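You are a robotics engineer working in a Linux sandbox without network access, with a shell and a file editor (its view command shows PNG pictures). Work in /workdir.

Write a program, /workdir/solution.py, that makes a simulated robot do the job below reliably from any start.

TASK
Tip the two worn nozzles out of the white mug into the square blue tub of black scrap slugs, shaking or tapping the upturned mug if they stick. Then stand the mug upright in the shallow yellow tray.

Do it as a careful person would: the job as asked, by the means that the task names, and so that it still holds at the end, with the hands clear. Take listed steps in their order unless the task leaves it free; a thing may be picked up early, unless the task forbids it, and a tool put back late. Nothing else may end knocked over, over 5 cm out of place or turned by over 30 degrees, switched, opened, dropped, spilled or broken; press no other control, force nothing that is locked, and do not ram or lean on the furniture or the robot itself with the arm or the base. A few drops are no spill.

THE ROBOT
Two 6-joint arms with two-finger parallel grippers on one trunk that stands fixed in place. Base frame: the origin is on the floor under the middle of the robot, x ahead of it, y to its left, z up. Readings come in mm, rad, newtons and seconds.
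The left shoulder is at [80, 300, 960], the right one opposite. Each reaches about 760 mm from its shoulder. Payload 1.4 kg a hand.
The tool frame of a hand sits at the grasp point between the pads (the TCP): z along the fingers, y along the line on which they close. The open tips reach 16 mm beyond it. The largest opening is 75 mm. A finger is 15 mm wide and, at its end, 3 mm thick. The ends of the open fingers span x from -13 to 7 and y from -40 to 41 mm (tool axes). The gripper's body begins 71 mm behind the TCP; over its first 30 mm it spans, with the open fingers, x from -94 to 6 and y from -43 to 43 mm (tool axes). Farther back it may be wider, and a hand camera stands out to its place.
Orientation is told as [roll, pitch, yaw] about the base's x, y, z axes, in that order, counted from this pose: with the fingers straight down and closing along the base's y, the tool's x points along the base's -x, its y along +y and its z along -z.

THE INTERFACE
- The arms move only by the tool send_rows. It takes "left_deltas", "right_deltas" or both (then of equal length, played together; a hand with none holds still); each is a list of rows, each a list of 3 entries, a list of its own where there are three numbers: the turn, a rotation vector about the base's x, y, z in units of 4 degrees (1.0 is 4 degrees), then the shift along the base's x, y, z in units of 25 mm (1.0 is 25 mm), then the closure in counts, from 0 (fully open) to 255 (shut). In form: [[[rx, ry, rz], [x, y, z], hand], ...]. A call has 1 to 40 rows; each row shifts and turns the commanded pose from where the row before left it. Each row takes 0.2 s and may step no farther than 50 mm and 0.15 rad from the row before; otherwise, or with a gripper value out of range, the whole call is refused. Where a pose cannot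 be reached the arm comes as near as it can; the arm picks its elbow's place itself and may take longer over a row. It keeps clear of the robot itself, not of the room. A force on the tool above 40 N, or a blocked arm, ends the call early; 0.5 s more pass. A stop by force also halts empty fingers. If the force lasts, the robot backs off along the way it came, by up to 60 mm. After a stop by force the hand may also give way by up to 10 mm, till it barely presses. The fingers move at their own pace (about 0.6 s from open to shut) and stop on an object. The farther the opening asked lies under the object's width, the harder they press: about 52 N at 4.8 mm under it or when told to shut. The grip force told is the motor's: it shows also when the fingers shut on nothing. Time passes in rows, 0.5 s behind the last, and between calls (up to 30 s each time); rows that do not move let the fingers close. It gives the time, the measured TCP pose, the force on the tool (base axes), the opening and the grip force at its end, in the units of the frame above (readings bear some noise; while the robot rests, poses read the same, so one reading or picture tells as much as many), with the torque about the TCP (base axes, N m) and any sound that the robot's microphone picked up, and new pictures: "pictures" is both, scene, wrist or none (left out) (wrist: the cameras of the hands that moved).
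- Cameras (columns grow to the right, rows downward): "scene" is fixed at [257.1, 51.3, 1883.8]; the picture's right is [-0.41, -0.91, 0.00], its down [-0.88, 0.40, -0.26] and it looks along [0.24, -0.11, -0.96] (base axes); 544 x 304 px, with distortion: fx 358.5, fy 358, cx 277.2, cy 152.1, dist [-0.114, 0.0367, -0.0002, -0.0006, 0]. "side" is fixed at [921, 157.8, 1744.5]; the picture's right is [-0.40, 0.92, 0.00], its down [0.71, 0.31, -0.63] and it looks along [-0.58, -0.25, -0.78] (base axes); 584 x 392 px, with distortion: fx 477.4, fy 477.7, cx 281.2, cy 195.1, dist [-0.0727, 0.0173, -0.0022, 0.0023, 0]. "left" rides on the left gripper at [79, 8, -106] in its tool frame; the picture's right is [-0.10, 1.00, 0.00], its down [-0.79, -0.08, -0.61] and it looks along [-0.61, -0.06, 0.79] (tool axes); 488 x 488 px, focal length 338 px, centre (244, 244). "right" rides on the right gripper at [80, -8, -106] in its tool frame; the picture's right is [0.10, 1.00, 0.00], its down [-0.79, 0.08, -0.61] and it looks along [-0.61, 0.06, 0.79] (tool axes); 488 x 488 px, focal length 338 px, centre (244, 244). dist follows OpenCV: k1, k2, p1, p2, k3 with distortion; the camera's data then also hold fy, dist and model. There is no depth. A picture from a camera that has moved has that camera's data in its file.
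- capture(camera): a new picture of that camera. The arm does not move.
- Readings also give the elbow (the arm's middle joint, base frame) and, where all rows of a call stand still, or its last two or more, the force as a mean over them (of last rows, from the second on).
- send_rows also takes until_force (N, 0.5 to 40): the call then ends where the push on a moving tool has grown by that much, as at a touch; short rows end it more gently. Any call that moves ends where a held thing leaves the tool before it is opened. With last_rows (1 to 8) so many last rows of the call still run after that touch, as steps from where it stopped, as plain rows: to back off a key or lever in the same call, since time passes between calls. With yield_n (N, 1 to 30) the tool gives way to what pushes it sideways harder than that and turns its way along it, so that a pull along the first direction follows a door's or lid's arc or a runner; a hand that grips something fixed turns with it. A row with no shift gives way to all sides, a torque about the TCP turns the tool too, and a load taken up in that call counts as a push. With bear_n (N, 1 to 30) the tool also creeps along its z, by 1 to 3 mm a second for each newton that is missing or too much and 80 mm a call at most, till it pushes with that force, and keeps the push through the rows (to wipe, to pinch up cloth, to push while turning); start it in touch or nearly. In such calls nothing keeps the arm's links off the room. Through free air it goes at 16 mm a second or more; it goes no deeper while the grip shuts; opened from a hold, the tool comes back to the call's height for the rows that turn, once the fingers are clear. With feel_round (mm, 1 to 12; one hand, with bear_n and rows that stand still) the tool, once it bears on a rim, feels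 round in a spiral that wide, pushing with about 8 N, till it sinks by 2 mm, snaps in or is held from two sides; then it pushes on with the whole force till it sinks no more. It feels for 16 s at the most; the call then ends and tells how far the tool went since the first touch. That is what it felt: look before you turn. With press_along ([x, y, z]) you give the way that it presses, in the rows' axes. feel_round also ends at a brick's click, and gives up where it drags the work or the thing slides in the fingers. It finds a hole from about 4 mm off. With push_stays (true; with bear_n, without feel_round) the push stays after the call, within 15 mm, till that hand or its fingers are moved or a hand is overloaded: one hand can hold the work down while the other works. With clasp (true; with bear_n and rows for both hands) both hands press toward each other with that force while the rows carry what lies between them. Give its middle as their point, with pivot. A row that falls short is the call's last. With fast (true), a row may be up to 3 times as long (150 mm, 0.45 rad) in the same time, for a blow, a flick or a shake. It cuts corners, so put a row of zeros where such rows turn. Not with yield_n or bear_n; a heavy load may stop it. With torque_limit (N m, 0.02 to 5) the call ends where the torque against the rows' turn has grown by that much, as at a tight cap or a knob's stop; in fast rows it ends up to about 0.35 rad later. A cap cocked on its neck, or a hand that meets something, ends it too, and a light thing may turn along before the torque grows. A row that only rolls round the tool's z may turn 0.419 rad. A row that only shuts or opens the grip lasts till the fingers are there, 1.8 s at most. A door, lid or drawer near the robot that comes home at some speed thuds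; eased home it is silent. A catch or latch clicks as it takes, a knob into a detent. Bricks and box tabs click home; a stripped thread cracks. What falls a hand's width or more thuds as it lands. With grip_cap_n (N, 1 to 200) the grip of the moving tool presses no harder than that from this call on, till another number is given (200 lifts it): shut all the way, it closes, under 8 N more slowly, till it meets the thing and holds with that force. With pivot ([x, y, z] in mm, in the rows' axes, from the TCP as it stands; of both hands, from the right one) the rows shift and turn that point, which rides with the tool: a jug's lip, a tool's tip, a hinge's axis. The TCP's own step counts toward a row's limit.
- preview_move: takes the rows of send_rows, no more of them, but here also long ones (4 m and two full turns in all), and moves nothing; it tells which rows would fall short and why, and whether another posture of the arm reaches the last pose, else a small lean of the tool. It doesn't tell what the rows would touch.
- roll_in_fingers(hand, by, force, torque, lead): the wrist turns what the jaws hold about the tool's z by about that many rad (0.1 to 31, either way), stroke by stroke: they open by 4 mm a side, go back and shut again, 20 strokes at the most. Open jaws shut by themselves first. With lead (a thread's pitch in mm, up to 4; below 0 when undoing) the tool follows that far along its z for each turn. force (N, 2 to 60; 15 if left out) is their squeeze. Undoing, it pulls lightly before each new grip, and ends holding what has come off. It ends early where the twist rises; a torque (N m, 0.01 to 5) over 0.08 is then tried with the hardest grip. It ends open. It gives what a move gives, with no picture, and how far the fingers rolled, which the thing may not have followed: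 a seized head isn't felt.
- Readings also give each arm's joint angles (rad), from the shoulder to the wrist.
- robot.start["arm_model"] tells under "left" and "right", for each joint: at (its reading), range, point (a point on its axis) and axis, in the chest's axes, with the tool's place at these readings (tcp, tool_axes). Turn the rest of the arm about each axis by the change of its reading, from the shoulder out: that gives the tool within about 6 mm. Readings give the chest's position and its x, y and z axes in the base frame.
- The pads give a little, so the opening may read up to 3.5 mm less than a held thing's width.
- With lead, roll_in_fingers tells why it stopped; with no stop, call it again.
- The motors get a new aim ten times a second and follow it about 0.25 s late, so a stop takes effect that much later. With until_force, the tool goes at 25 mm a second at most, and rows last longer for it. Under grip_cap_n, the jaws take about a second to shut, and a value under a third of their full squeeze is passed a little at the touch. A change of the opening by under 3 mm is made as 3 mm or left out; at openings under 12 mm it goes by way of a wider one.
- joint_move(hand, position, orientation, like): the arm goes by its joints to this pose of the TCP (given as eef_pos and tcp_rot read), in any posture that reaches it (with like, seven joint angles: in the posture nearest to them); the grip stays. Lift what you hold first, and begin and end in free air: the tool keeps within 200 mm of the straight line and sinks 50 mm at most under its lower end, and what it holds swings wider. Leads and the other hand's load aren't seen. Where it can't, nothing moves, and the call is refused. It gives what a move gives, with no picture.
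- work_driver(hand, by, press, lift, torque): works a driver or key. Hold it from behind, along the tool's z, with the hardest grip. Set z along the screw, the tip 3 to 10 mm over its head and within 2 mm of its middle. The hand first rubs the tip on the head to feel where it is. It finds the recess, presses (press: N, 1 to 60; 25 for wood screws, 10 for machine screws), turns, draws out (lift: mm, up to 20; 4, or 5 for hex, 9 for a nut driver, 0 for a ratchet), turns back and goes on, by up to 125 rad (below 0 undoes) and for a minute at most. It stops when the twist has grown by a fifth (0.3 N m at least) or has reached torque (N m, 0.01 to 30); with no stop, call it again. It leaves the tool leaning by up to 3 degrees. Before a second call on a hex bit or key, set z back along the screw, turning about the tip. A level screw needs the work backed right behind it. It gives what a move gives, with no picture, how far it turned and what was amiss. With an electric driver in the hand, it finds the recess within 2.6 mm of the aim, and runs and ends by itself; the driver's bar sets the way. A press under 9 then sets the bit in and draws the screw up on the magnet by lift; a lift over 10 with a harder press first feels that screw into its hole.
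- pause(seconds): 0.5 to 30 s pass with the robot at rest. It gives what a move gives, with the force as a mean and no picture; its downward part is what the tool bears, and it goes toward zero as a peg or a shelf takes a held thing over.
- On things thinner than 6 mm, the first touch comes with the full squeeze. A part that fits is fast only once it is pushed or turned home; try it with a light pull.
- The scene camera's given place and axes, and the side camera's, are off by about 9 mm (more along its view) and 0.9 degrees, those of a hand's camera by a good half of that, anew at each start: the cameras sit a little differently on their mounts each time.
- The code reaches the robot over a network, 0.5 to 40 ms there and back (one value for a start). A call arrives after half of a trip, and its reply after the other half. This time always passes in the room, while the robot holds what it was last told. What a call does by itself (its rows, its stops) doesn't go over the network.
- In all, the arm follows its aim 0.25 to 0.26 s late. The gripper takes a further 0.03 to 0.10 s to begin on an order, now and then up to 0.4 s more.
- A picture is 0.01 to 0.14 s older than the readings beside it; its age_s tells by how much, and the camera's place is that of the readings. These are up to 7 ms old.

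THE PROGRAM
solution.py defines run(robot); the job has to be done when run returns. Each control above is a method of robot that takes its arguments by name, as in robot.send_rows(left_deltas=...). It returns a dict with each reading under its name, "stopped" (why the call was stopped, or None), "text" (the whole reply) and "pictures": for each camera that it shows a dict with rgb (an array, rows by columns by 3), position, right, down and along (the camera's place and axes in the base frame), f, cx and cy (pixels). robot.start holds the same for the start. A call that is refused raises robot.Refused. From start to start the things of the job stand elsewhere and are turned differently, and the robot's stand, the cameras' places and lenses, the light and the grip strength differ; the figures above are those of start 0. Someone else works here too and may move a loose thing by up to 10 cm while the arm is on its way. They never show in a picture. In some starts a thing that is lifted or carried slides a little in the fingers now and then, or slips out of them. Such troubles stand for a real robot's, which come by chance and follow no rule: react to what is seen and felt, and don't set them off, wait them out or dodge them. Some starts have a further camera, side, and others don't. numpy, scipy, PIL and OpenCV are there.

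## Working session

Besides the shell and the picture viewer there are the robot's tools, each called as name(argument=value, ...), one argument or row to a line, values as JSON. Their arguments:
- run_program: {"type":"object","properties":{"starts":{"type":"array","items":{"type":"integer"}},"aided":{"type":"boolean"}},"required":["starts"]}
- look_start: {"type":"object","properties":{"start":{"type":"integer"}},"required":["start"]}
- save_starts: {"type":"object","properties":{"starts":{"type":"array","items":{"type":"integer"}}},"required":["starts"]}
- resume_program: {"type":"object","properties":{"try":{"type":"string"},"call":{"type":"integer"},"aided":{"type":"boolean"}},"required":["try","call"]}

Start 0 reads:
clock: 0.0
left_eef_pos: [397.3, 302.9, 885.5]
left_tcp_rot: [0.005, -0.002, 0.0]
left_wrist_force: [0.4, 0.5, -0.3]
left_moment: [0.03, -0.01, -0.04]
left_finger_gap: 75.1
left_finger_force: 0.1
left_joint angles: [-0.005, 0.466, 0.0, 1.627, 1.047, 1.576, -0.005]
left_elbow: [197.9, 301.0, 1196.0]
right_eef_pos: [397.0, -303.1, 884.2]
right_tcp_rot: [-0.007, 0.0, 0.0]
right_wrist_force: [-0.4, -1.1, 0.1]
right_moment: [-0.04, 0.0, 0.04]
right_finger_gap: 75.1
right_finger_force: 0.0
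right_joint angles: [-0.005, 0.466, 0.0, 1.63, 1.044, 1.578, -0.005]
right_elbow: [199.1, -301.1, 1195.9]
chest position: [-0.1, -0.1, 960.0]
chest axes: [[1.0, 0.0, 0.0], [0.0, 1.0, 0.0], [0.0, 0.0, 1.0]]
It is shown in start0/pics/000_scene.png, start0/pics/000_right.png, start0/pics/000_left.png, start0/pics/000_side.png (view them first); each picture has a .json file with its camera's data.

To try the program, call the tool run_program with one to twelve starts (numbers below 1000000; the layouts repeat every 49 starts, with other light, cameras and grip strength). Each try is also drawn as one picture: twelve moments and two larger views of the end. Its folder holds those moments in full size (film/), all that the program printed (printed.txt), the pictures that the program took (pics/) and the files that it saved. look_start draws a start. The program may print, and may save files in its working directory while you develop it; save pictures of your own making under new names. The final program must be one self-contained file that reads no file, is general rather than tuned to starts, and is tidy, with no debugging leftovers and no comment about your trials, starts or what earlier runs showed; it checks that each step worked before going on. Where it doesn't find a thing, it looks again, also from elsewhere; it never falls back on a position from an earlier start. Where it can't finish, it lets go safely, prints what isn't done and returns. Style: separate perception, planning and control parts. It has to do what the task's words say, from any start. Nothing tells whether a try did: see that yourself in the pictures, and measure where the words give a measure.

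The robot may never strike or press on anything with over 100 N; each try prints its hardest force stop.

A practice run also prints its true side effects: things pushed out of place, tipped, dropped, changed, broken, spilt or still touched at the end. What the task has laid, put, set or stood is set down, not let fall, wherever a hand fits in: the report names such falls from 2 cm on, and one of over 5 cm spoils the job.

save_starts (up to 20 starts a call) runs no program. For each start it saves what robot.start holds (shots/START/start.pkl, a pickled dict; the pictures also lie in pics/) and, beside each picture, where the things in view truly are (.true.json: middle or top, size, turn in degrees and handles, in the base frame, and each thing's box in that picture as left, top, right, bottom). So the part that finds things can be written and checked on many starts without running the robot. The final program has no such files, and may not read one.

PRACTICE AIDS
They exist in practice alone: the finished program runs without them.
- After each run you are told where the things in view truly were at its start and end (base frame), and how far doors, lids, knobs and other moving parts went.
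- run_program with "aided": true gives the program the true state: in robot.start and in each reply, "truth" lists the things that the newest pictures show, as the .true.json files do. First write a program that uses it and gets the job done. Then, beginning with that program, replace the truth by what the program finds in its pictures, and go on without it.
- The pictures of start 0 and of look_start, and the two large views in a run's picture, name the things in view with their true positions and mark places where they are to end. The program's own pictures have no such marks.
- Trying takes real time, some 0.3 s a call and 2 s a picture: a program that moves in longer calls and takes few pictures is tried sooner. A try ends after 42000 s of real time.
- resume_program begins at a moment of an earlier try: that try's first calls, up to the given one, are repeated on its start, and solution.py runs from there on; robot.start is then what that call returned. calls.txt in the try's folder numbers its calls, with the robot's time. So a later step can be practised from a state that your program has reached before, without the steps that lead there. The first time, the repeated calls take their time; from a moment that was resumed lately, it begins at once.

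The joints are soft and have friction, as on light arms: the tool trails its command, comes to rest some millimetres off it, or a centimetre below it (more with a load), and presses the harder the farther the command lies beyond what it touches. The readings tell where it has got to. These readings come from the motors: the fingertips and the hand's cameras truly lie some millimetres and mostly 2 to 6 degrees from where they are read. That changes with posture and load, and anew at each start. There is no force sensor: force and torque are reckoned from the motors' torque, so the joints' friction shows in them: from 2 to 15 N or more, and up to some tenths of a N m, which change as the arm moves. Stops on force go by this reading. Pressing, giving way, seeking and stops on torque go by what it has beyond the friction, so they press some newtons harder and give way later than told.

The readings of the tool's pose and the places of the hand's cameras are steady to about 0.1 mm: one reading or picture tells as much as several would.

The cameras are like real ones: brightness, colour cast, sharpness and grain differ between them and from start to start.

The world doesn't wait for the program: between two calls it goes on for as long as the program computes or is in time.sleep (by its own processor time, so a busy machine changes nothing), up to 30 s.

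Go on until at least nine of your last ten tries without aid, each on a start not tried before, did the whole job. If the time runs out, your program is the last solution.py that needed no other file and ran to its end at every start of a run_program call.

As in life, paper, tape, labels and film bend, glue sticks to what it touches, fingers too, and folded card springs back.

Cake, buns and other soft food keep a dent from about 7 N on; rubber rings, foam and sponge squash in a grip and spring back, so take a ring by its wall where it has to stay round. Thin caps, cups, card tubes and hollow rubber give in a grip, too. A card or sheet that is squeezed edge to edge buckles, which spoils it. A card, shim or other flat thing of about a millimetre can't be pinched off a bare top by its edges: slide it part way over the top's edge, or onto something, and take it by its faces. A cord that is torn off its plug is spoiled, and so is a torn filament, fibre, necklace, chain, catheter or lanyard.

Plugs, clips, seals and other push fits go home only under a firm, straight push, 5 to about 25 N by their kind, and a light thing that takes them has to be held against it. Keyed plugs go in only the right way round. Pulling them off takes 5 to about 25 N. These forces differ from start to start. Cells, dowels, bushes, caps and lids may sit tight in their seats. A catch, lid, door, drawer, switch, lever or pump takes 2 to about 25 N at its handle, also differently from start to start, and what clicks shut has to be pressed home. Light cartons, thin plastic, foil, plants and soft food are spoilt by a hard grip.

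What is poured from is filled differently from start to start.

```bash
cd /workdir; ls -laR . | head -50; cat start0/pics/*.json; nproc; free -g; python3 -c "import cv2, numpy, scipy; print(cv2.__version__, numpy.__version__, scipy.__version__)"
```

```text
.:
total 16
drwxr-xr-x  4 agent agent 4096 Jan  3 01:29 .
drwxr-xr-x 22 root  root  4096 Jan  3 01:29 ..
drwxr-xr-x  2 agent agent 4096 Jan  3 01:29 pics
drwxr-xr-x  3 agent agent 4096 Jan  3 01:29 start0

./pics:
total 8
drwxr-xr-x 2 agent agent 4096 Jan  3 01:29 .
drwxr-xr-x 4 agent agent 4096 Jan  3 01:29 ..

./start0:
total 12
drwxr-xr-x 3 agent agent 4096 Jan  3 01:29 .
drwxr-xr-x 4 agent agent 4096 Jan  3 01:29 ..
drwxr-xr-x 2 agent agent 4096 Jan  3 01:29 pics

./start0/pics:
total 1268
drwxr-xr-x 2 agent agent   4096 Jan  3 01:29 .
drwxr-xr-x 3 agent agent   4096 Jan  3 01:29 ..
-rw-r--r-- 1 agent agent    196 Jan  1  1970 000_left.json
-rw-r--r-- 1 agent agent 330558 Jan  1  1970 000_left.png
-rw-r--r-- 1 agent agent    197 Jan  1  1970 000_right.json
-rw-r--r-- 1 agent agent 338210 Jan  1  1970 000_right.png
-rw-r--r-- 1 agent agent    274 Jan  1  1970 000_scene.json
-rw-r--r-- 1 agent agent 274167 Jan  1  1970 000_scene.png
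-rw-r--r-- 1 agent agent    274 Jan  1  1970 000_side.json
-rw-r--r-- 1 agent agent 327512 Jan  1  1970 000_side.png
{"position": [316.2, 310.2, 990.0], "right": [0.0975, 0.9953, 0.0038], "down": [0.7852, -0.0792, 0.6142], "along": [0.6116, -0.0569, -0.7891], "f": 337.7, "cx": 244.0, "cy": 244.0, "age_s": 0.079}{"position": [317.4, -311.7, 990.4], "right": [-0.0961, 0.9954, -0.0081], "down": [0.7859, 0.0809, 0.6131], "along": [0.6109, 0.0526, -0.7899], "f": 337.7, "cx": 244.0, "cy": 244.0, "age_s": 0.079}{"position": [257.1, 51.3, 1883.8], "right": [-0.4116, -0.9114, 0.0], "down": [-0.879, 0.3969, -0.2643], "along": [0.2409, -0.1088, -0.9644], "f": 358.5, "cx": 277.2, "cy": 152.1, "fy": 358.0, "dist": [-0.114, 0.0367, -0.0002, -0.0006, 0], "model": "radial", "age_s": 0.103}{"position": [921.0, 157.8, 1744.5], "right": [-0.4016, 0.9158, 0.0], "down": [0.7119, 0.3121, -0.6292], "along": [-0.5762, -0.2526, -0.7773], "f": 477.4, "cx": 281.2, "cy": 195.1, "fy": 477.7, "dist": [-0.0727, 0.0173, -0.0022, 0.0023, 0], "model": "radial", "age_s": 0.09}2
               total        used        free      shared  buff/cache   available
Mem:               3           0           3           0           0           3
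Swap:              0           0           0
4.12.0 2.3.5 1.16.1
```

View /workdir/start0/pics/000_scene.png

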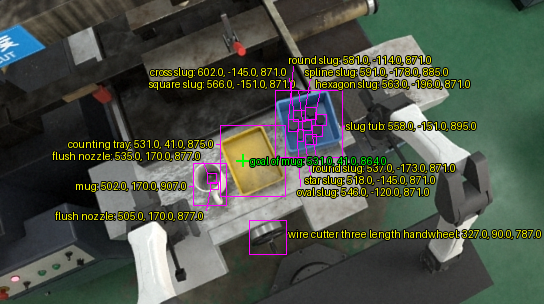

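View /workdir/start0/pics/000_side.png

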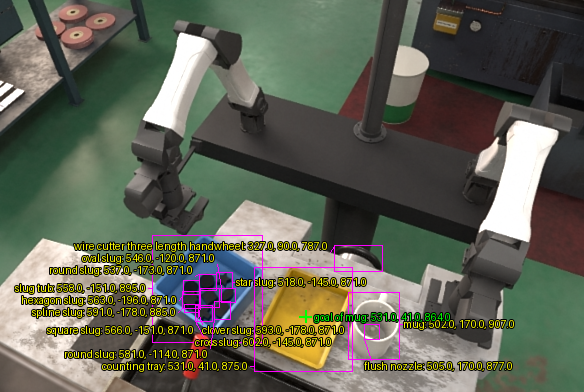

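View /workdir/start0/pics/000_left.png

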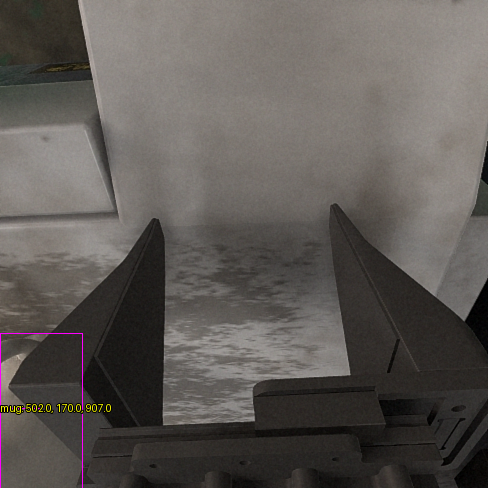

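View /workdir/start0/pics/000_right.png

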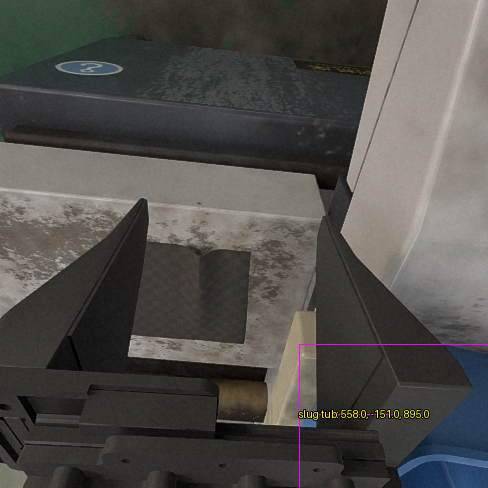

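save_starts(
  starts=[0,1,2,3,4,5,6,7,8,9,10,11,12,13,14,15,16,17,18,19],
)

```text
shots/0: start.pkl, pics/000_scene.true.json, pics/000_right.true.json, pics/000_left.true.json, pics/000_side.true.json
shots/1: start.pkl, pics/000_scene.true.json, pics/000_right.true.json, pics/000_left.true.json, pics/000_side.true.json
shots/2: start.pkl, pics/000_scene.true.json, pics/000_right.true.json, pics/000_left.true.json, pics/000_side.true.json
shots/3: start.pkl, pics/000_scene.true.json, pics/000_right.true.json, pics/000_left.true.json, pics/000_side.true.json
shots/4: start.pkl, pics/000_scene.true.json, pics/000_right.true.json, pics/000_left.true.json, pics/000_side.true.json
shots/5: start.pkl, pics/000_scene.true.json, pics/000_right.true.json, pics/000_left.true.json, pics/000_side.true.json
shots/6: start.pkl, pics/000_scene.true.json, pics/000_right.true.json, pics/000_left.true.json, pics/000_side.true.json
shots/7: start.pkl, pics/000_scene.true.json, pics/000_right.true.json, pics/000_left.true.json, pics/000_side.true.json
shots/8: start.pkl, pics/000_scene.true.json, pics/000_right.true.json, pics/000_left.true.json, pics/000_side.true.json
shots/9: start.pkl, pics/000_scene.true.json, pics/000_right.true.json, pics/000_left.true.json, pics/000_side.true.json
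shots/10: start.pkl, pics/000_scene.true.json, pics/000_right.true.json, pics/000_left.true.json, pics/000_side.true.json
shots/11: start.pkl, pics/000_scene.true.json, pics/000_right.true.json, pics/000_left.true.json, pics/000_side.true.json
shots/12: start.pkl, pics/000_scene.true.json, pics/000_right.true.json, pics/000_left.true.json, pics/000_side.true.json
shots/13: start.pkl, pics/000_scene.true.json, pics/000_right.true.json, pics/000_left.true.json, pics/000_side.true.json
shots/14: start.pkl, pics/000_scene.true.json, pics/000_right.true.json, pics/000_left.true.json, pics/000_side.true.json
shots/15: start.pkl, pics/000_scene.true.json, pics/000_right.true.json, pics/000_left.true.json, pics/000_side.true.json
shots/16: start.pkl, pics/000_scene.true.json, pics/000_right.true.json, pics/000_left.true.json, pics/000_side.true.json
shots/17: start.pkl, pics/000_scene.true.json, pics/000_right.true.json, pics/000_left.true.json, pics/000_side.true.json
shots/18: start.pkl, pics/000_scene.true.json, pics/000_right.true.json, pics/000_left.true.json, pics/000_side.true.json
shots/19: start.pkl, pics/000_scene.true.json, pics/000_right.true.json, pics/000_left.true.json, pics/000_side.true.json
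```

```bash
cd /workdir; ls -R shots/0 shots/1; cat shots/0/pics/000_scene.true.json; echo; python3 -c "
import pickle,numpy as np
s=pickle.load(open('shots/0/start.pkl','rb'))
for k,v in s.items():
    if k=='pictures':
        for c,p in v.items(): print(c,{a:(b if a!='rgb' else b.shape) for a,b in p.items()})
    else: print(k,repr(v))
"
```

```text
shots/0:
pics
start.pkl

shots/0/pics:
000_left.json
000_left.png
000_left.true.json
000_right.json
000_right.png
000_right.true.json
000_scene.json
000_scene.png
000_scene.true.json
000_side.json
000_side.png
000_side.true.json

shots/1:
pics
start.pkl

shots/1/pics:
000_left.json
000_left.png
000_left.true.json
000_right.json
000_right.png
000_right.true.json
000_scene.json
000_scene.png
000_scene.true.json
000_side.json
000_side.png
000_side.true.json
{"time_s": 0.0, "things": [{"name": "mug", "centre": [502.0, 170.0, 907.0], "size": [116.0, 78.0, 95.0], "yaw": 180.0, "tilt": 0, "foot_top_z": [860.0, 955.0], "handles": [[448.0, 170.0, 915.0]], "box": [193, 163, 226, 205]}, {"name": "slug tub", "centre": [558.0, -151.0, 895.0], "size": [150.0, 150.0, 70.0], "yaw": 79.0, "tilt": 0, "foot_top_z": [860.0, 930.0], "box": [275, 90, 342, 157]}, {"name": "flush nozzle", "centre": [535.0, 170.0, 877.0], "size": [28.0, 28.0, 20.0], "yaw": -90.0, "tilt": 0, "foot_top_z": [867.0, 887.0], "box": [207, 173, 216, 183]}, {"name": "flush nozzle", "centre": [505.0, 170.0, 877.0], "size": [28.0, 28.0, 20.0], "yaw": -90.0, "tilt": 0, "foot_top_z": [867.0, 887.0], "box": [210, 182, 218, 189]}, {"name": "count tray", "top": [531.0, 41.0, 864.0], "size": [124.0, 164.0], "yaw": -91.0}, {"name": "round slug", "centre": [537.0, -173.0, 871.0], "size": [32.0, 32.0, 14.0], "yaw": -176.0, "tilt": 0, "foot_top_z": [864.0, 878.0], "box": [312, 125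, 322, 136]}, {"name": "hexagon slug", "centre": [563.0, -196.0, 871.0], "size": [32.0, 28.0, 14.0], "yaw": -106.0, "tilt": 0, "foot_top_z": [864.0, 878.0], "box": [315, 114, 326, 125]}, {"name": "star slug", "centre": [518.0, -145.0, 871.0], "size": [29.0, 30.0, 14.0], "yaw": -104.0, "tilt": 0, "foot_top_z": [864.0, 878.0], "box": [305, 134, 316, 144]}, {"name": "square slug", "centre": [566.0, -151.0, 871.0], "size": [26.0, 26.0, 14.0], "yaw": -117.0, "tilt": 0, "foot_top_z": [864.0, 878.0], "box": [302, 120, 311, 130]}, {"name": "spline slug", "centre": [591.0, -178.0, 885.0], "size": [32.0, 32.0, 14.0], "yaw": 140.0, "tilt": 0, "foot_top_z": [878.0, 892.0], "box": [305, 107, 316, 119]}, {"name": "clover slug", "centre": [593.0, -178.0, 871.0], "size": [32.0, 32.0, 14.0], "yaw": 147.0, "tilt": 0, "foot_top_z": [864.0, 878.0]}, {"name": "oval slug", "centre": [546.0, -120.0, 871.0], "size": [32.0, 19.0, 14.0], "yaw": -14.0, "tilt": 0, "foot_top_z": [864.0, 878.0], "box": [297, 129, 303, 141]}, {"name": "wire cutter three length handwheel", "centre": [327.0, 90.0, 787.0], "handles": [[282.0, 90.0, 745.0]], "moves": "turns", "axis": [1.0, 0.0, 0.0], "pivot": [353.0, 90.0, 788.0], "now": 0.0, "shut_open": [0.0, 360.0], "box": [249, 220, 286, 254]}, {"name": "cross slug", "centre": [602.0, -145.0, 871.0], "size": [32.0, 32.0, 14.0], "yaw": -8.0, "tilt": 0, "foot_top_z": [864.0, 878.0], "box": [293, 110, 305, 121]}, {"name": "round slug", "centre": [581.0, -114.0, 871.0], "size": [32.0, 32.0, 14.0], "yaw": 14.0, "tilt": 0, "foot_top_z": [864.0, 878.0], "box": [288, 119, 298, 131]}, {"name": "counting tray", "centre": [531.0, 41.0, 875.0], "size": [130.0, 170.0, 30.0], "yaw": -91.0, "tilt": 0, "foot_top_z": [860.0, 890.0], "box": [220, 125, 285, 196]}]}
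stopped None
text 'clock: 0.0\nleft_eef_pos: [397.3, 302.9, 885.5]\nleft_tcp_rot: [0.005, -0.002, 0.0]\nleft_wrist_force: [0.4, 0.5, -0.3]\nleft_moment: [0.03, -0.01, -0.04]\nleft_finger_gap: 75.1\nleft_finger_force: 0.1\nleft_joint angles: [-0.005, 0.466, 0.0, 1.627, 1.047, 1.576, -0.005]\nleft_elbow: [197.9, 301.0, 1196.0]\nright_eef_pos: [397.0, -303.1, 884.2]\nright_tcp_rot: [-0.007, 0.0, 0.0]\nright_wrist_force: [-0.4, -1.1, 0.1]\nright_moment: [-0.04, 0.0, 0.04]\nright_finger_gap: 75.1\nright_finger_force: 0.0\nright_joint angles: [-0.005, 0.466, 0.0, 1.63, 1.044, 1.578, -0.005]\nright_elbow: [199.1, -301.1, 1195.9]\nchest position: [-0.1, -0.1, 960.0]\nchest axes: [[1.0, 0.0, 0.0], [0.0, 1.0, 0.0], [0.0, 0.0, 1.0]]'
clock 0.0
left_eef_pos [397.3, 302.9, 885.5]
left_tcp_rot [0.005, -0.002, 0.0]
left_wrist_force [0.4, 0.5, -0.3]
left_moment [0.03, -0.01, -0.04]
left_finger_gap 75.1
left_finger_force 0.1
left_joint angles [-0.005, 0.466, 0.0, 1.627, 1.047, 1.576, -0.005]
left_elbow [197.9, 301.0, 1196.0]
right_eef_pos [397.0, -303.1, 884.2]
right_tcp_rot [-0.007, 0.0, 0.0]
right_wrist_force [-0.4, -1.1, 0.1]
right_moment [-0.04, 0.0, 0.04]
right_finger_gap 75.1
right_finger_force 0.0
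right_joint angles [-0.005, 0.466, 0.0, 1.63, 1.044, 1.578, -0.005]
right_elbow [199.1, -301.1, 1195.9]
chest position [-0.1, -0.1, 960.0]
chest axes [[1.0, 0.0, 0.0], [0.0, 1.0, 0.0], [0.0, 0.0, 1.0]]
scene {'position': array([ 257.1,   51.3, 1883.8]), 'right': array([-0.4116, -0.9114,  0.    ]), 'down': array([-0.879 ,  0.3969, -0.2643]), 'along': array([ 0.2409, -0.1088, -0.9644]), 'f': 358.5, 'cx': 277.2, 'cy': 152.1, 'fy': 358.0, 'dist': array([-0.114 ,  0.0367, -0.0002, -0.0006,  0.    ]), 'model': 'radial', 'age_s': 0.103, 'rgb': (304, 544, 3)}
right {'position': array([ 317.4, -311.7,  990.4]), 'right': array([-0.0961,  0.9954, -0.0081]), 'down': array([0.7859, 0.0809, 0.6131]), 'along': array([ 0.6109,  0.0526, -0.7899]), 'f': 337.7, 'cx': 244.0, 'cy': 244.0, 'age_s': 0.079, 'rgb': (488, 488, 3)}
left {'position': array([316.2, 310.2, 990. ]), 'right': array([0.0975, 0.9953, 0.0038]), 'down': array([ 0.7852, -0.0792,  0.6142]), 'along': array([ 0.6116, -0.0569, -0.7891]), 'f': 337.7, 'cx': 244.0, 'cy': 244.0, 'age_s': 0.079, 'rgb': (488, 488, 3)}
side {'position': array([ 921. ,  157.8, 1744.5]), 'right': array([-0.4016,  0.9158,  0.    ]), 'down': array([ 0.7119,  0.3121, -0.6292]), 'along': array([-0.5762, -0.2526, -0.7773]), 'f': 477.4, 'cx': 281.2, 'cy': 195.1, 'fy': 477.7, 'dist': array([-0.0727,  0.0173, -0.0022,  0.0023,  0.    ]), 'model': 'radial', 'age_s': 0.09, 'rgb': (392, 584, 3)}
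arm_model {'left': {'at': [-0.00541, 0.46548, 0.0, 1.62752, 1.0472, 1.57568, -0.00506], 'range': [[-2.58309, 3.01942], [-1.53589, 2.05949], [0.0, 0.0], [0.03491, 3.05433], [-1.53589, 1.53589], [0.03491, 3.10669], [-2.05949, 2.05949]], 'point': [[60.0, 300.0, -40.9], [80.0, 300.1, 0.0], [80.0, 300.1, 0.0], [198.5, 300.7, 235.9], [440.8, 302.0, 165.7], [480.4, 302.3, 91.8], [440.9, 302.2, 56.4]], 'axis': [[0.0, 0.0, -1.0], [-0.0054, 1.0, 0.0], [0.0, 0.0, 0.0], [-0.0054, 1.0, 0.0], [-0.0054, 1.0, 0.0], [1.0, 0.0054, 0.0015], [-0.0014, -0.005, 1.0]], 'slides': [False, False, False, False, False, False, False], 'tcp': [397.1, 302.9, -74.6], 'tool_axes': [[-1.0, -0.0003, -0.0014], [-0.0003, 1.0, 0.005], [0.0014, 0.005, -1.0]]}, 'right': {'at': [-0.00541, 0.4667, 0.0, 1.63049, 1.04388, 1.57725, -0.00489], 'range': [[-2.58309, 3.01942], [-1.53589, 2.05949], [0.0, 0.0], [0.03491, 3.05433], [-1.53589, 1.53589], [0.03491, 3.10669], [-2.05949, 2.05949]], 'point': [[60.0, -300.0, -40.9], [80.0, -300.1, 0.0], [80.0, -300.1, 0.0], [198.8, -300.7, 235.8], [440.8, -302.1, 164.5], [480.3, -302.3, 90.6], [440.8, -302.3, 55.2]], 'axis': [[0.0, 0.0, 1.0], [0.0055, 1.0, 0.0], [0.0, 0.0, 0.0], [0.0055, 1.0, 0.0], [0.0055, 1.0, 0.0], [-1.0, 0.0055, -0.0005], [0.0005, -0.0064, -1.0]], 'slides': [False, False, False, False, False, False, False], 'tcp': [396.9, -303.1, -75.8], 'tool_axes': [[-1.0, 0.0007, -0.0005], [0.0007, 1.0, -0.0064], [0.0005, -0.0064, -1.0]]}}
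```

save_starts(
  starts=[20,21,22,23,24,25,26,27,28,29,30,31,32,33,34,35,36,37,38,39],
)

```text
shots/20: start.pkl, pics/000_scene.true.json, pics/000_right.true.json, pics/000_left.true.json, pics/000_side.true.json
shots/21: start.pkl, pics/000_scene.true.json, pics/000_right.true.json, pics/000_left.true.json, pics/000_side.true.json
shots/22: start.pkl, pics/000_scene.true.json, pics/000_right.true.json, pics/000_left.true.json, pics/000_side.true.json
shots/23: start.pkl, pics/000_scene.true.json, pics/000_right.true.json, pics/000_left.true.json, pics/000_side.true.json
shots/24: start.pkl, pics/000_scene.true.json, pics/000_right.true.json, pics/000_left.true.json, pics/000_side.true.json
shots/25: start.pkl, pics/000_scene.true.json, pics/000_right.true.json, pics/000_left.true.json, pics/000_side.true.json
shots/26: start.pkl, pics/000_scene.true.json, pics/000_right.true.json, pics/000_left.true.json, pics/000_side.true.json
shots/27: start.pkl, pics/000_scene.true.json, pics/000_right.true.json, pics/000_left.true.json, pics/000_side.true.json
shots/28: start.pkl, pics/000_scene.true.json, pics/000_right.true.json, pics/000_left.true.json, pics/000_side.true.json
shots/29: start.pkl, pics/000_scene.true.json, pics/000_right.true.json, pics/000_left.true.json, pics/000_side.true.json
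shots/30: start.pkl, pics/000_scene.true.json, pics/000_right.true.json, pics/000_left.true.json, pics/000_side.true.json
shots/31: start.pkl, pics/000_scene.true.json, pics/000_right.true.json, pics/000_left.true.json, pics/000_side.true.json
shots/32: start.pkl, pics/000_scene.true.json, pics/000_right.true.json, pics/000_left.true.json, pics/000_side.true.json
shots/33: start.pkl, pics/000_scene.true.json, pics/000_right.true.json, pics/000_left.true.json, pics/000_side.true.json
shots/34: start.pkl, pics/000_scene.true.json, pics/000_right.true.json, pics/000_left.true.json, pics/000_side.true.json
shots/35: start.pkl, pics/000_scene.true.json, pics/000_right.true.json, pics/000_left.true.json, pics/000_side.true.json
shots/36: start.pkl, pics/000_scene.true.json, pics/000_right.true.json, pics/000_left.true.json, pics/000_side.true.json
shots/37: start.pkl, pics/000_scene.true.json, pics/000_right.true.json, pics/000_left.true.json, pics/000_side.true.json
shots/38: start.pkl, pics/000_scene.true.json, pics/000_right.true.json, pics/000_left.true.json, pics/000_side.true.json
shots/39: start.pkl, pics/000_scene.true.json, pics/000_right.true.json, pics/000_left.true.json, pics/000_side.true.json
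```

```bash
cd /workdir; mkdir -p dev v; cat > dev/common.py <<'EOF'
import pickle, json, numpy as np, glob, os, cv2
def load(i):
    s=pickle.load(open(f'/workdir/shots/{i}/start.pkl','rb'))
    T={}
    for f in glob.glob(f'/workdir/shots/{i}/pics/*.true.json'):
        for t in json.load(open(f))['things']:
            T.setdefault(t['name'],[])
            if not any(u.get('centre')==t.get('centre') and u.get('top')==t.get('top') for u in T[t['name']]):
                T[t['name']].append(t)
    return s,T
def mont(ims,cols):
    h=max(i.shape[0] for i in ims); w=max(i.shape[1] for i in ims)
    rows=(len(ims)+cols-1)//cols
    M=np.zeros((rows*h,cols*w,3),np.uint8)
    for k,i in enumerate(ims):
        M[(k//cols)*h:(k//cols)*h+i.shape[0],(k%cols)*w:(k%cols)*w+i.shape[1]]=i
    return M
def save(n,rgb): cv2.imwrite(f'/workdir/v/{n}.png',rgb[...,::-1])
EOF
cat > dev/a.py <<'EOF'
from common import *
for i in range(40):
    s,T=load(i)
    m=T['mug'][0]; tb=T['slug tub'][0]; tr=T['counting tray'][0]
    print(i,'side' in s['pictures'],'mug',m['centre'],m['size'],m['yaw'],m['foot_top_z'],'tub',tb['centre'],tb['size'],tb['yaw'],'tray',tr['centre'],tr['size'],tr['yaw'], s['left_eef_pos'], s['chest position'])
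    print('      ',[ (n['centre'],n['size']) for n in T.get('flush nozzle',[])], m.get('handles'), [k for k in T if 'slug' not in k and k not in('mug','flush nozzle','count tray','counting tray')], [T[k][0].get('pivot') for k in T if 'wheel' in k])
ims=[]
for i in range(40):
    s,T=load(i); im=s['pictures']['scene']['rgb'].copy(); cv2.putText(im,str(i),(5,20),0,0.7,(255,255,0),2); ims.append(im)
save('sc0',mont(ims[:12],3)); save('sc1',mont(ims[12:24],3)); save('sc2',mont(ims[24:40],3))
EOF
cd dev; python3 a.py
```

```text
0 True mug [502.0, 170.0, 907.0] [116.0, 78.0, 95.0] 180.0 [860.0, 955.0] tub [558.0, -151.0, 895.0] [150.0, 150.0, 70.0] 79.0 tray [531.0, 41.0, 875.0] [130.0, 170.0, 30.0] -91.0 [397.3, 302.9, 885.5] [-0.1, -0.1, 960.0]
       [([535.0, 170.0, 877.0], [28.0, 28.0, 20.0]), ([505.0, 170.0, 877.0], [28.0, 28.0, 20.0])] [[448.0, 170.0, 915.0]] ['wire cutter three length handwheel'] [[353.0, 90.0, 788.0]]
1 True mug [502.0, 204.0, 907.0] [116.0, 78.0, 95.0] 180.0 [860.0, 955.0] tub [466.0, -114.0, 895.0] [150.0, 150.0, 70.0] -56.0 tray [520.0, 69.0, 875.0] [130.0, 170.0, 30.0] -90.0 [397.4, 300.9, 885.6] [0.2, 0.1, 960.2]
       [([535.0, 204.0, 877.0], [28.0, 28.0, 20.0]), ([505.0, 204.0, 877.0], [28.0, 28.0, 20.0])] [[448.0, 204.0, 915.0]] ['wire cutter three length handwheel', 'shop rag'] [[353.0, 40.0, 788.0]]
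2 True mug [513.0, 160.0, 907.0] [116.0, 78.0, 95.0] 180.0 [860.0, 955.0] tub [570.0, -185.0, 895.0] [150.0, 150.0, 70.0] -134.0 tray [556.0, 18.0, 875.0] [130.0, 170.0, 30.0] 96.0 [397.6, 299.9, 885.4] [0.0, -0.0, 960.0]
       [([546.0, 160.0, 877.0], [28.0, 28.0, 20.0]), ([516.0, 160.0, 877.0], [28.0, 28.0, 20.0])] [[459.0, 160.0, 915.0]] ['wire cutter three length handwheel', 'shop rag'] [[403.0, 40.0, 788.0]]
3 True mug [502.0, 255.0, 907.0] [116.0, 78.0, 95.0] 180.0 [860.0, 955.0] tub [490.0, -174.0, 895.0] [150.0, 150.0, 70.0] 76.0 tray [520.0, 120.0, 875.0] [130.0, 170.0, 30.0] -90.0 [306.1, 297.6, 885.3] [-0.0, -0.0, 960.2]
       [([535.0, 255.0, 877.0], [28.0, 28.0, 20.0]), ([505.0, 255.0, 877.0], [28.0, 28.0, 20.0])] [[448.0, 255.0, 915.0]] ['wire cutter three length handwheel', 'shop rag'] [[353.0, 40.0, 788.0]]Traceback (most recent call last):
  File "/workdir/dev/a.py", line 4, in <module>
    m=T['mug'][0]; tb=T['slug tub'][0]; tr=T['counting tray'][0]
                                           ~^^^^^^^^^^^^^^^^^
KeyError: 'counting tray'
```

```bash
cd /workdir/dev; cat > a.py <<'EOF'
from common import *
f=lambda t:(t['centre'],t['size'],t['yaw']) if t else None
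for i in range(40):
    s,T=load(i)
    g=lambda n:T.get(n,[None])[0]
    print(i,'S' if 'side' in s['pictures'] else '-','mug',f(g('mug')),'tub',f(g('slug tub')),'tray',f(g('counting tray')), s['left_eef_pos'],s['right_eef_pos'],[T[k][0].get('pivot') for k in T if 'wheel' in k], [k for k in T if 'slug' not in k and 'wheel' not in k and k not in('mug','flush nozzle','count tray','counting tray')])
ims=[]
for i in range(40):
    s,T=load(i); im=s['pictures']['scene']['rgb'].copy(); cv2.putText(im,str(i),(5,20),0,0.7,(255,255,0),2); ims.append(im)
save('sc0',mont(ims[:12],3)); save('sc1',mont(ims[12:24],3)); save('sc2',mont(ims[24:40],3))
EOF
python3 a.py | sed 's/\.0\b//g'
```

```text
0 S mug ([502, 170, 907], [116, 78, 95], 180) tub ([558, -151, 895], [150, 150, 70], 79) tray ([531, 41, 875], [130, 170, 30], -91) [397.3, 302.9, 885.5] [397, -303.1, 884.2] [[353, 90, 788]] []
1 S mug ([502, 204, 907], [116, 78, 95], 180) tub ([466, -114, 895], [150, 150, 70], -56) tray ([520, 69, 875], [130, 170, 30], -90) [397.4, 300.9, 885.6] [397.3, -299.6, 884.6] [[353, 40, 788]] ['shop rag']
2 S mug ([513, 160, 907], [116, 78, 95], 180) tub ([570, -185, 895], [150, 150, 70], -134) tray ([556, 18, 875], [130, 170, 30], 96) [397.6, 299.9, 885.4] [397.1, -299.6, 884.1] [[403, 40, 788]] ['shop rag']
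3 S mug ([502, 255, 907], [116, 78, 95], 180) tub ([490, -174, 895], [150, 150, 70], 76) tray ([520, 120, 875], [130, 170, 30], -90) [306.1, 297.6, 885.3] [305.6, -299.7, 884.6] [[353, 40, 788]] ['shop rag']
4 S mug ([452, 344, 907], [116, 78, 95], 180) tub ([453, -59, 895], [150, 150, 70], 148) tray None [237.6, 597.7, 887] [397.1, -299.5, 884.4] [[303, 90, 788]] ['shop rag', 'wire cutter three wire speed switch']
5 S mug ([552, 220, 907], [116, 78, 95], 180) tub ([528, -109, 895], [150, 150, 70], 86) tray ([570, 85, 875], [130, 170, 30], -90) [393.2, 299.7, 890] [397.2, -300.7, 884.4] [[403, 40, 788]] ['shop rag']
6 S mug ([534, 160, 907], [116, 78, 95], 180) tub ([488, -179, 895], [150, 150, 70], -172) tray ([552, 25, 875], [130, 170, 30], -90) [396.5, 299.5, 885.4] [307, -299.2, 884.1] [[353, 40, 788]] ['shop rag']
7 S mug ([499, 160, 907], [116, 78, 95], 180) tub ([492, -135, 895], [150, 150, 70], 175) tray ([517, 25, 875], [130, 170, 30], -90) [398.4, 299.5, 885.3] [397.4, -303, 884.4] [[403, 40, 788]] []
8 S mug ([552, 254, 907], [116, 78, 95], 180) tub ([495, -110, 895], [150, 150, 70], 176) tray ([500, 91, 875], [130, 170, 30], 102) [393.6, 301, 892.5] [396.5, -299.3, 884] [[403, 90, 788]] ['shop rag']
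9 S mug ([452, 207, 907], [116, 78, 95], 180) tub ([446, -99, 895], [150, 150, 70], 4) tray ([470, 72, 875], [130, 170, 30], -90) [306.5, 300.3, 885.8] [397.1, -303.5, 884.9] [[303, 40, 788]] ['shop rag']
10 S mug ([452, 340, 907], [116, 78, 95], 180) tub ([486, 24, 895], [150, 150, 70], -36) tray None [228.2, 608, 889.9] [397, -301.7, 884.2] [[303, 90, 788]] ['shop rag', 'wire cutter three wire speed switch']
11 S mug ([502, 211, 907], [116, 78, 95], 180) tub ([560, -83, 895], [150, 150, 70], -88) tray ([500, 77, 875], [130, 170, 30], 89) [306.8, 299.6, 885.7] [395.8, -301.3, 885.3] [[353, 40, 788]] ['shop rag']
12 S mug ([502, 269, 907], [116, 78, 95], 180) tub ([467, -128, 895], [150, 150, 70], -118) tray ([520, 134, 875], [130, 170, 30], -90) [305.4, 302.3, 885.1] [397.8, -301.1, 884.9] [[353, 40, 788]] ['shop rag']
13 S mug ([502, 277, 907], [116, 78, 95], 180) tub ([489, -44, 895], [150, 150, 70], -3) tray ([543, 144, 875], [130, 170, 30], -96) [302.5, 300.4, 893] [398.2, -299.7, 885.5] [[353, 40, 788]] ['shop rag']
14 S mug ([552, 250, 907], [116, 78, 95], 180) tub ([507, -114, 895], [150, 150, 70], -48) tray ([551, 94, 875], [130, 170, 30], 110) [396.9, 300.5, 885.8] [398.6, -300.3, 884.4] [[403, 40, 788]] ['shop rag']
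15 S mug ([502, 257, 907], [116, 78, 95], 180) tub ([489, -168, 895], [150, 150, 70], -113) tray ([464, 87, 875], [130, 170, 30], 7) [306.5, 298, 884.7] [305, -300.2, 884.1] [[353, 40, 788]] ['shop rag']
16 S mug ([409, 160, 907], [116, 78, 95], -180) tub ([481, -171, 895], [150, 150, 70], -28) tray ([427, 25, 875], [130, 170, 30], -90) [397.8, 302.1, 885.3] [304.9, -300.6, 884.1] [[353, 40, 788]] []
17 S mug ([502, 137, 907], [116, 78, 95], 180) tub ([553, -160, 895], [150, 150, 70], -180) tray ([520, 2, 875], [130, 170, 30], -90) [398.6, 303.6, 884.9] [396.5, -302.9, 884.4] [[353, 90, 788]] ['shop rag']
18 S mug ([431, 210, 907], [116, 78, 95], 180) tub ([463, -114, 895], [150, 150, 70], -81) tray ([487, 74, 875], [130, 170, 30], 76) [305.6, 300.7, 884.8] [398, -298, 884.4] [[353, 90, 788]] ['shop rag']
19 S mug ([502, 250, 907], [116, 78, 95], 180) tub ([494, -136, 895], [150, 150, 70], -90) tray ([537, 74, 875], [130, 170, 30], 14) [306.4, 299.8, 884.8] [394, -300.6, 884.6] [[353, 90, 788]] ['shop rag']
20 S mug ([502, 258, 907], [116, 78, 95], 180) tub ([513, -70, 895], [150, 150, 70], 22) tray ([520, 123, 875], [130, 170, 30], -90) [305.8, 300, 885.7] [398.6, -303, 884.8] [[353, 40, 788]] ['shop rag']
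21 S mug ([502, 220, 907], [116, 78, 95], 180) tub ([555, -77, 895], [150, 150, 70], -92) tray ([542, 87, 875], [130, 170, 30], -96) [306.1, 297.5, 886.2] [397.4, -299.4, 885.3] [[353, 40, 788]] ['shop rag']
22 S mug ([398, 160, 907], [116, 78, 95], 180) tub ([446, -181, 895], [150, 150, 70], 102) tray ([416, 25, 875], [130, 170, 30], -90) [394.3, 298.1, 890.1] [378.7, -408.6, 883.3] [[303, 40, 788]] ['shop rag']
23 S mug ([441, 160, 907], [116, 78, 95], 180) tub ([547, -189, 895], [150, 150, 70], 7) tray ([439, 32, 875], [130, 170, 30], -88) [398.5, 297.5, 885.7] [306.8, -302.3, 884.7] [[353, 40, 788]] []
24 S mug ([359, 110, 907], [116, 78, 95], 180) tub ([499, -222, 895], [150, 150, 70], 111) tray ([377, -25, 875], [130, 170, 30], -90) [397.5, 297.4, 885.6] [305.6, -298.1, 884.5] [[303, -10, 788]] ['shop rag']
25 S mug ([502, 86, 907], [116, 78, 95], 180) tub ([530, -204, 895], [150, 150, 70], -90) tray ([520, -49, 875], [130, 170, 30], -90) [399.3, 299.2, 885.3] [307.8, -297.4, 884.6] [[353, 40, 788]] ['shop rag']
26 S mug ([452, 160, 907], [116, 78, 95], 180) tub ([540, -154, 895], [150, 150, 70], 152) tray ([470, 25, 875], [130, 170, 30], -90) [393.5, 300.7, 891] [396.4, -299, 885] [[353, 40, 788]] ['shop rag']
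27 S mug ([452, 270, 907], [116, 78, 95], 180) tub ([456, -72, 895], [150, 150, 70], -113) tray ([470, 135, 875], [130, 170, 30], -90) [302.3, 299.9, 885.9] [397, -302.8, 885.3] [[303, 40, 788]] ['shop rag']
28 S mug ([549, 160, 907], [116, 78, 95], 180) tub ([540, -174, 895], [150, 150, 70], -67) tray ([531, 28, 875], [130, 170, 30], -90) [397, 300.6, 885.4] [398.3, -298.1, 885] [[353, 40, 788]] []
29 S mug ([502, 100, 907], [116, 78, 95], 180) tub ([530, -190, 895], [150, 150, 70], -90) tray ([520, -35, 875], [130, 170, 30], -90) [393.8, 299.8, 891.4] [306, -302.3, 884.6] [[353, 40, 788]] []
30 S mug ([502, 77, 907], [116, 78, 95], 180) tub ([530, -213, 895], [150, 150, 70], -90) tray ([520, -58, 875], [130, 170, 30], -90) [399.2, 299.5, 885.5] [308.6, -300.3, 885.2] [[353, 40, 788]] ['shop rag']
31 S mug ([502, 277, 907], [116, 78, 95], 180) tub ([494, -56, 895], [150, 150, 70], -163) tray ([517, 156, 875], [130, 170, 30], 93) [305.7, 297.7, 885.3] [397.4, -301.6, 885.1] [[353, 40, 788]] ['shop rag']
32 S mug ([502, 226, 907], [116, 78, 95], 180) tub ([534, -107, 895], [150, 150, 70], -20) tray ([520, 91, 875], [130, 170, 30], -90) [306.4, 300.2, 884.7] [396.9, -301.2, 884.5] [[353, 40, 788]] ['shop rag']
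33 S mug ([502, 35, 907], [116, 78, 95], 180) tub ([530, -255, 895], [150, 150, 70], -90) tray ([520, -100, 875], [130, 170, 30], -90) [397.5, 301.1, 886.2] [307.8, -301.3, 884.7] [[353, -10, 788]] ['shop rag']
34 S mug ([434, 110, 907], [116, 78, 95], 180) tub ([507, -245, 895], [150, 150, 70], -151) tray ([452, -25, 875], [130, 170, 30], -90) [399.2, 297.1, 885.4] [308.3, -299.9, 884.8] [[353, -10, 788]] ['shop rag']
35 S mug ([502, 240, 907], [116, 78, 95], 180) tub ([532, -87, 895], [150, 150, 70], -169) tray ([520, 105, 875], [130, 170, 30], -90) [304.6, 299.5, 884.4] [395.9, -300.6, 884.4] [[353, 90, 788]] ['shop rag']
36 S mug ([552, 278, 907], [116, 78, 95], 180) tub ([570, -107, 895], [150, 150, 70], -10) tray ([496, 100, 875], [130, 170, 30], -141) [396.7, 302.6, 885] [396.7, -300.9, 884.1] [[403, 40, 788]] ['shop rag']
37 S mug ([502, 283, 907], [116, 78, 95], 180) tub ([535, -95, 895], [150, 150, 70], -164) tray ([520, 148, 875], [130, 170, 30], -90) [306.7, 300.5, 886.3] [394.4, -297.4, 885.4] [[353, 40, 788]] []
38 S mug ([552, 125, 907], [116, 78, 95], 180) tub ([610, -182, 895], [150, 150, 70], -13) tray ([570, -10, 875], [130, 170, 30], -90) [396.6, 299.6, 886.1] [393.7, -300, 885.3] [[403, 40, 788]] []
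39 S mug ([531, 110, 907], [116, 78, 95], 180) tub ([505, -233, 895], [150, 150, 70], 69) tray ([528, -21, 875], [130, 170, 30], 88) [397.1, 299.7, 885.3] [306, -299, 884.4] [[353, -10, 788]] []
```

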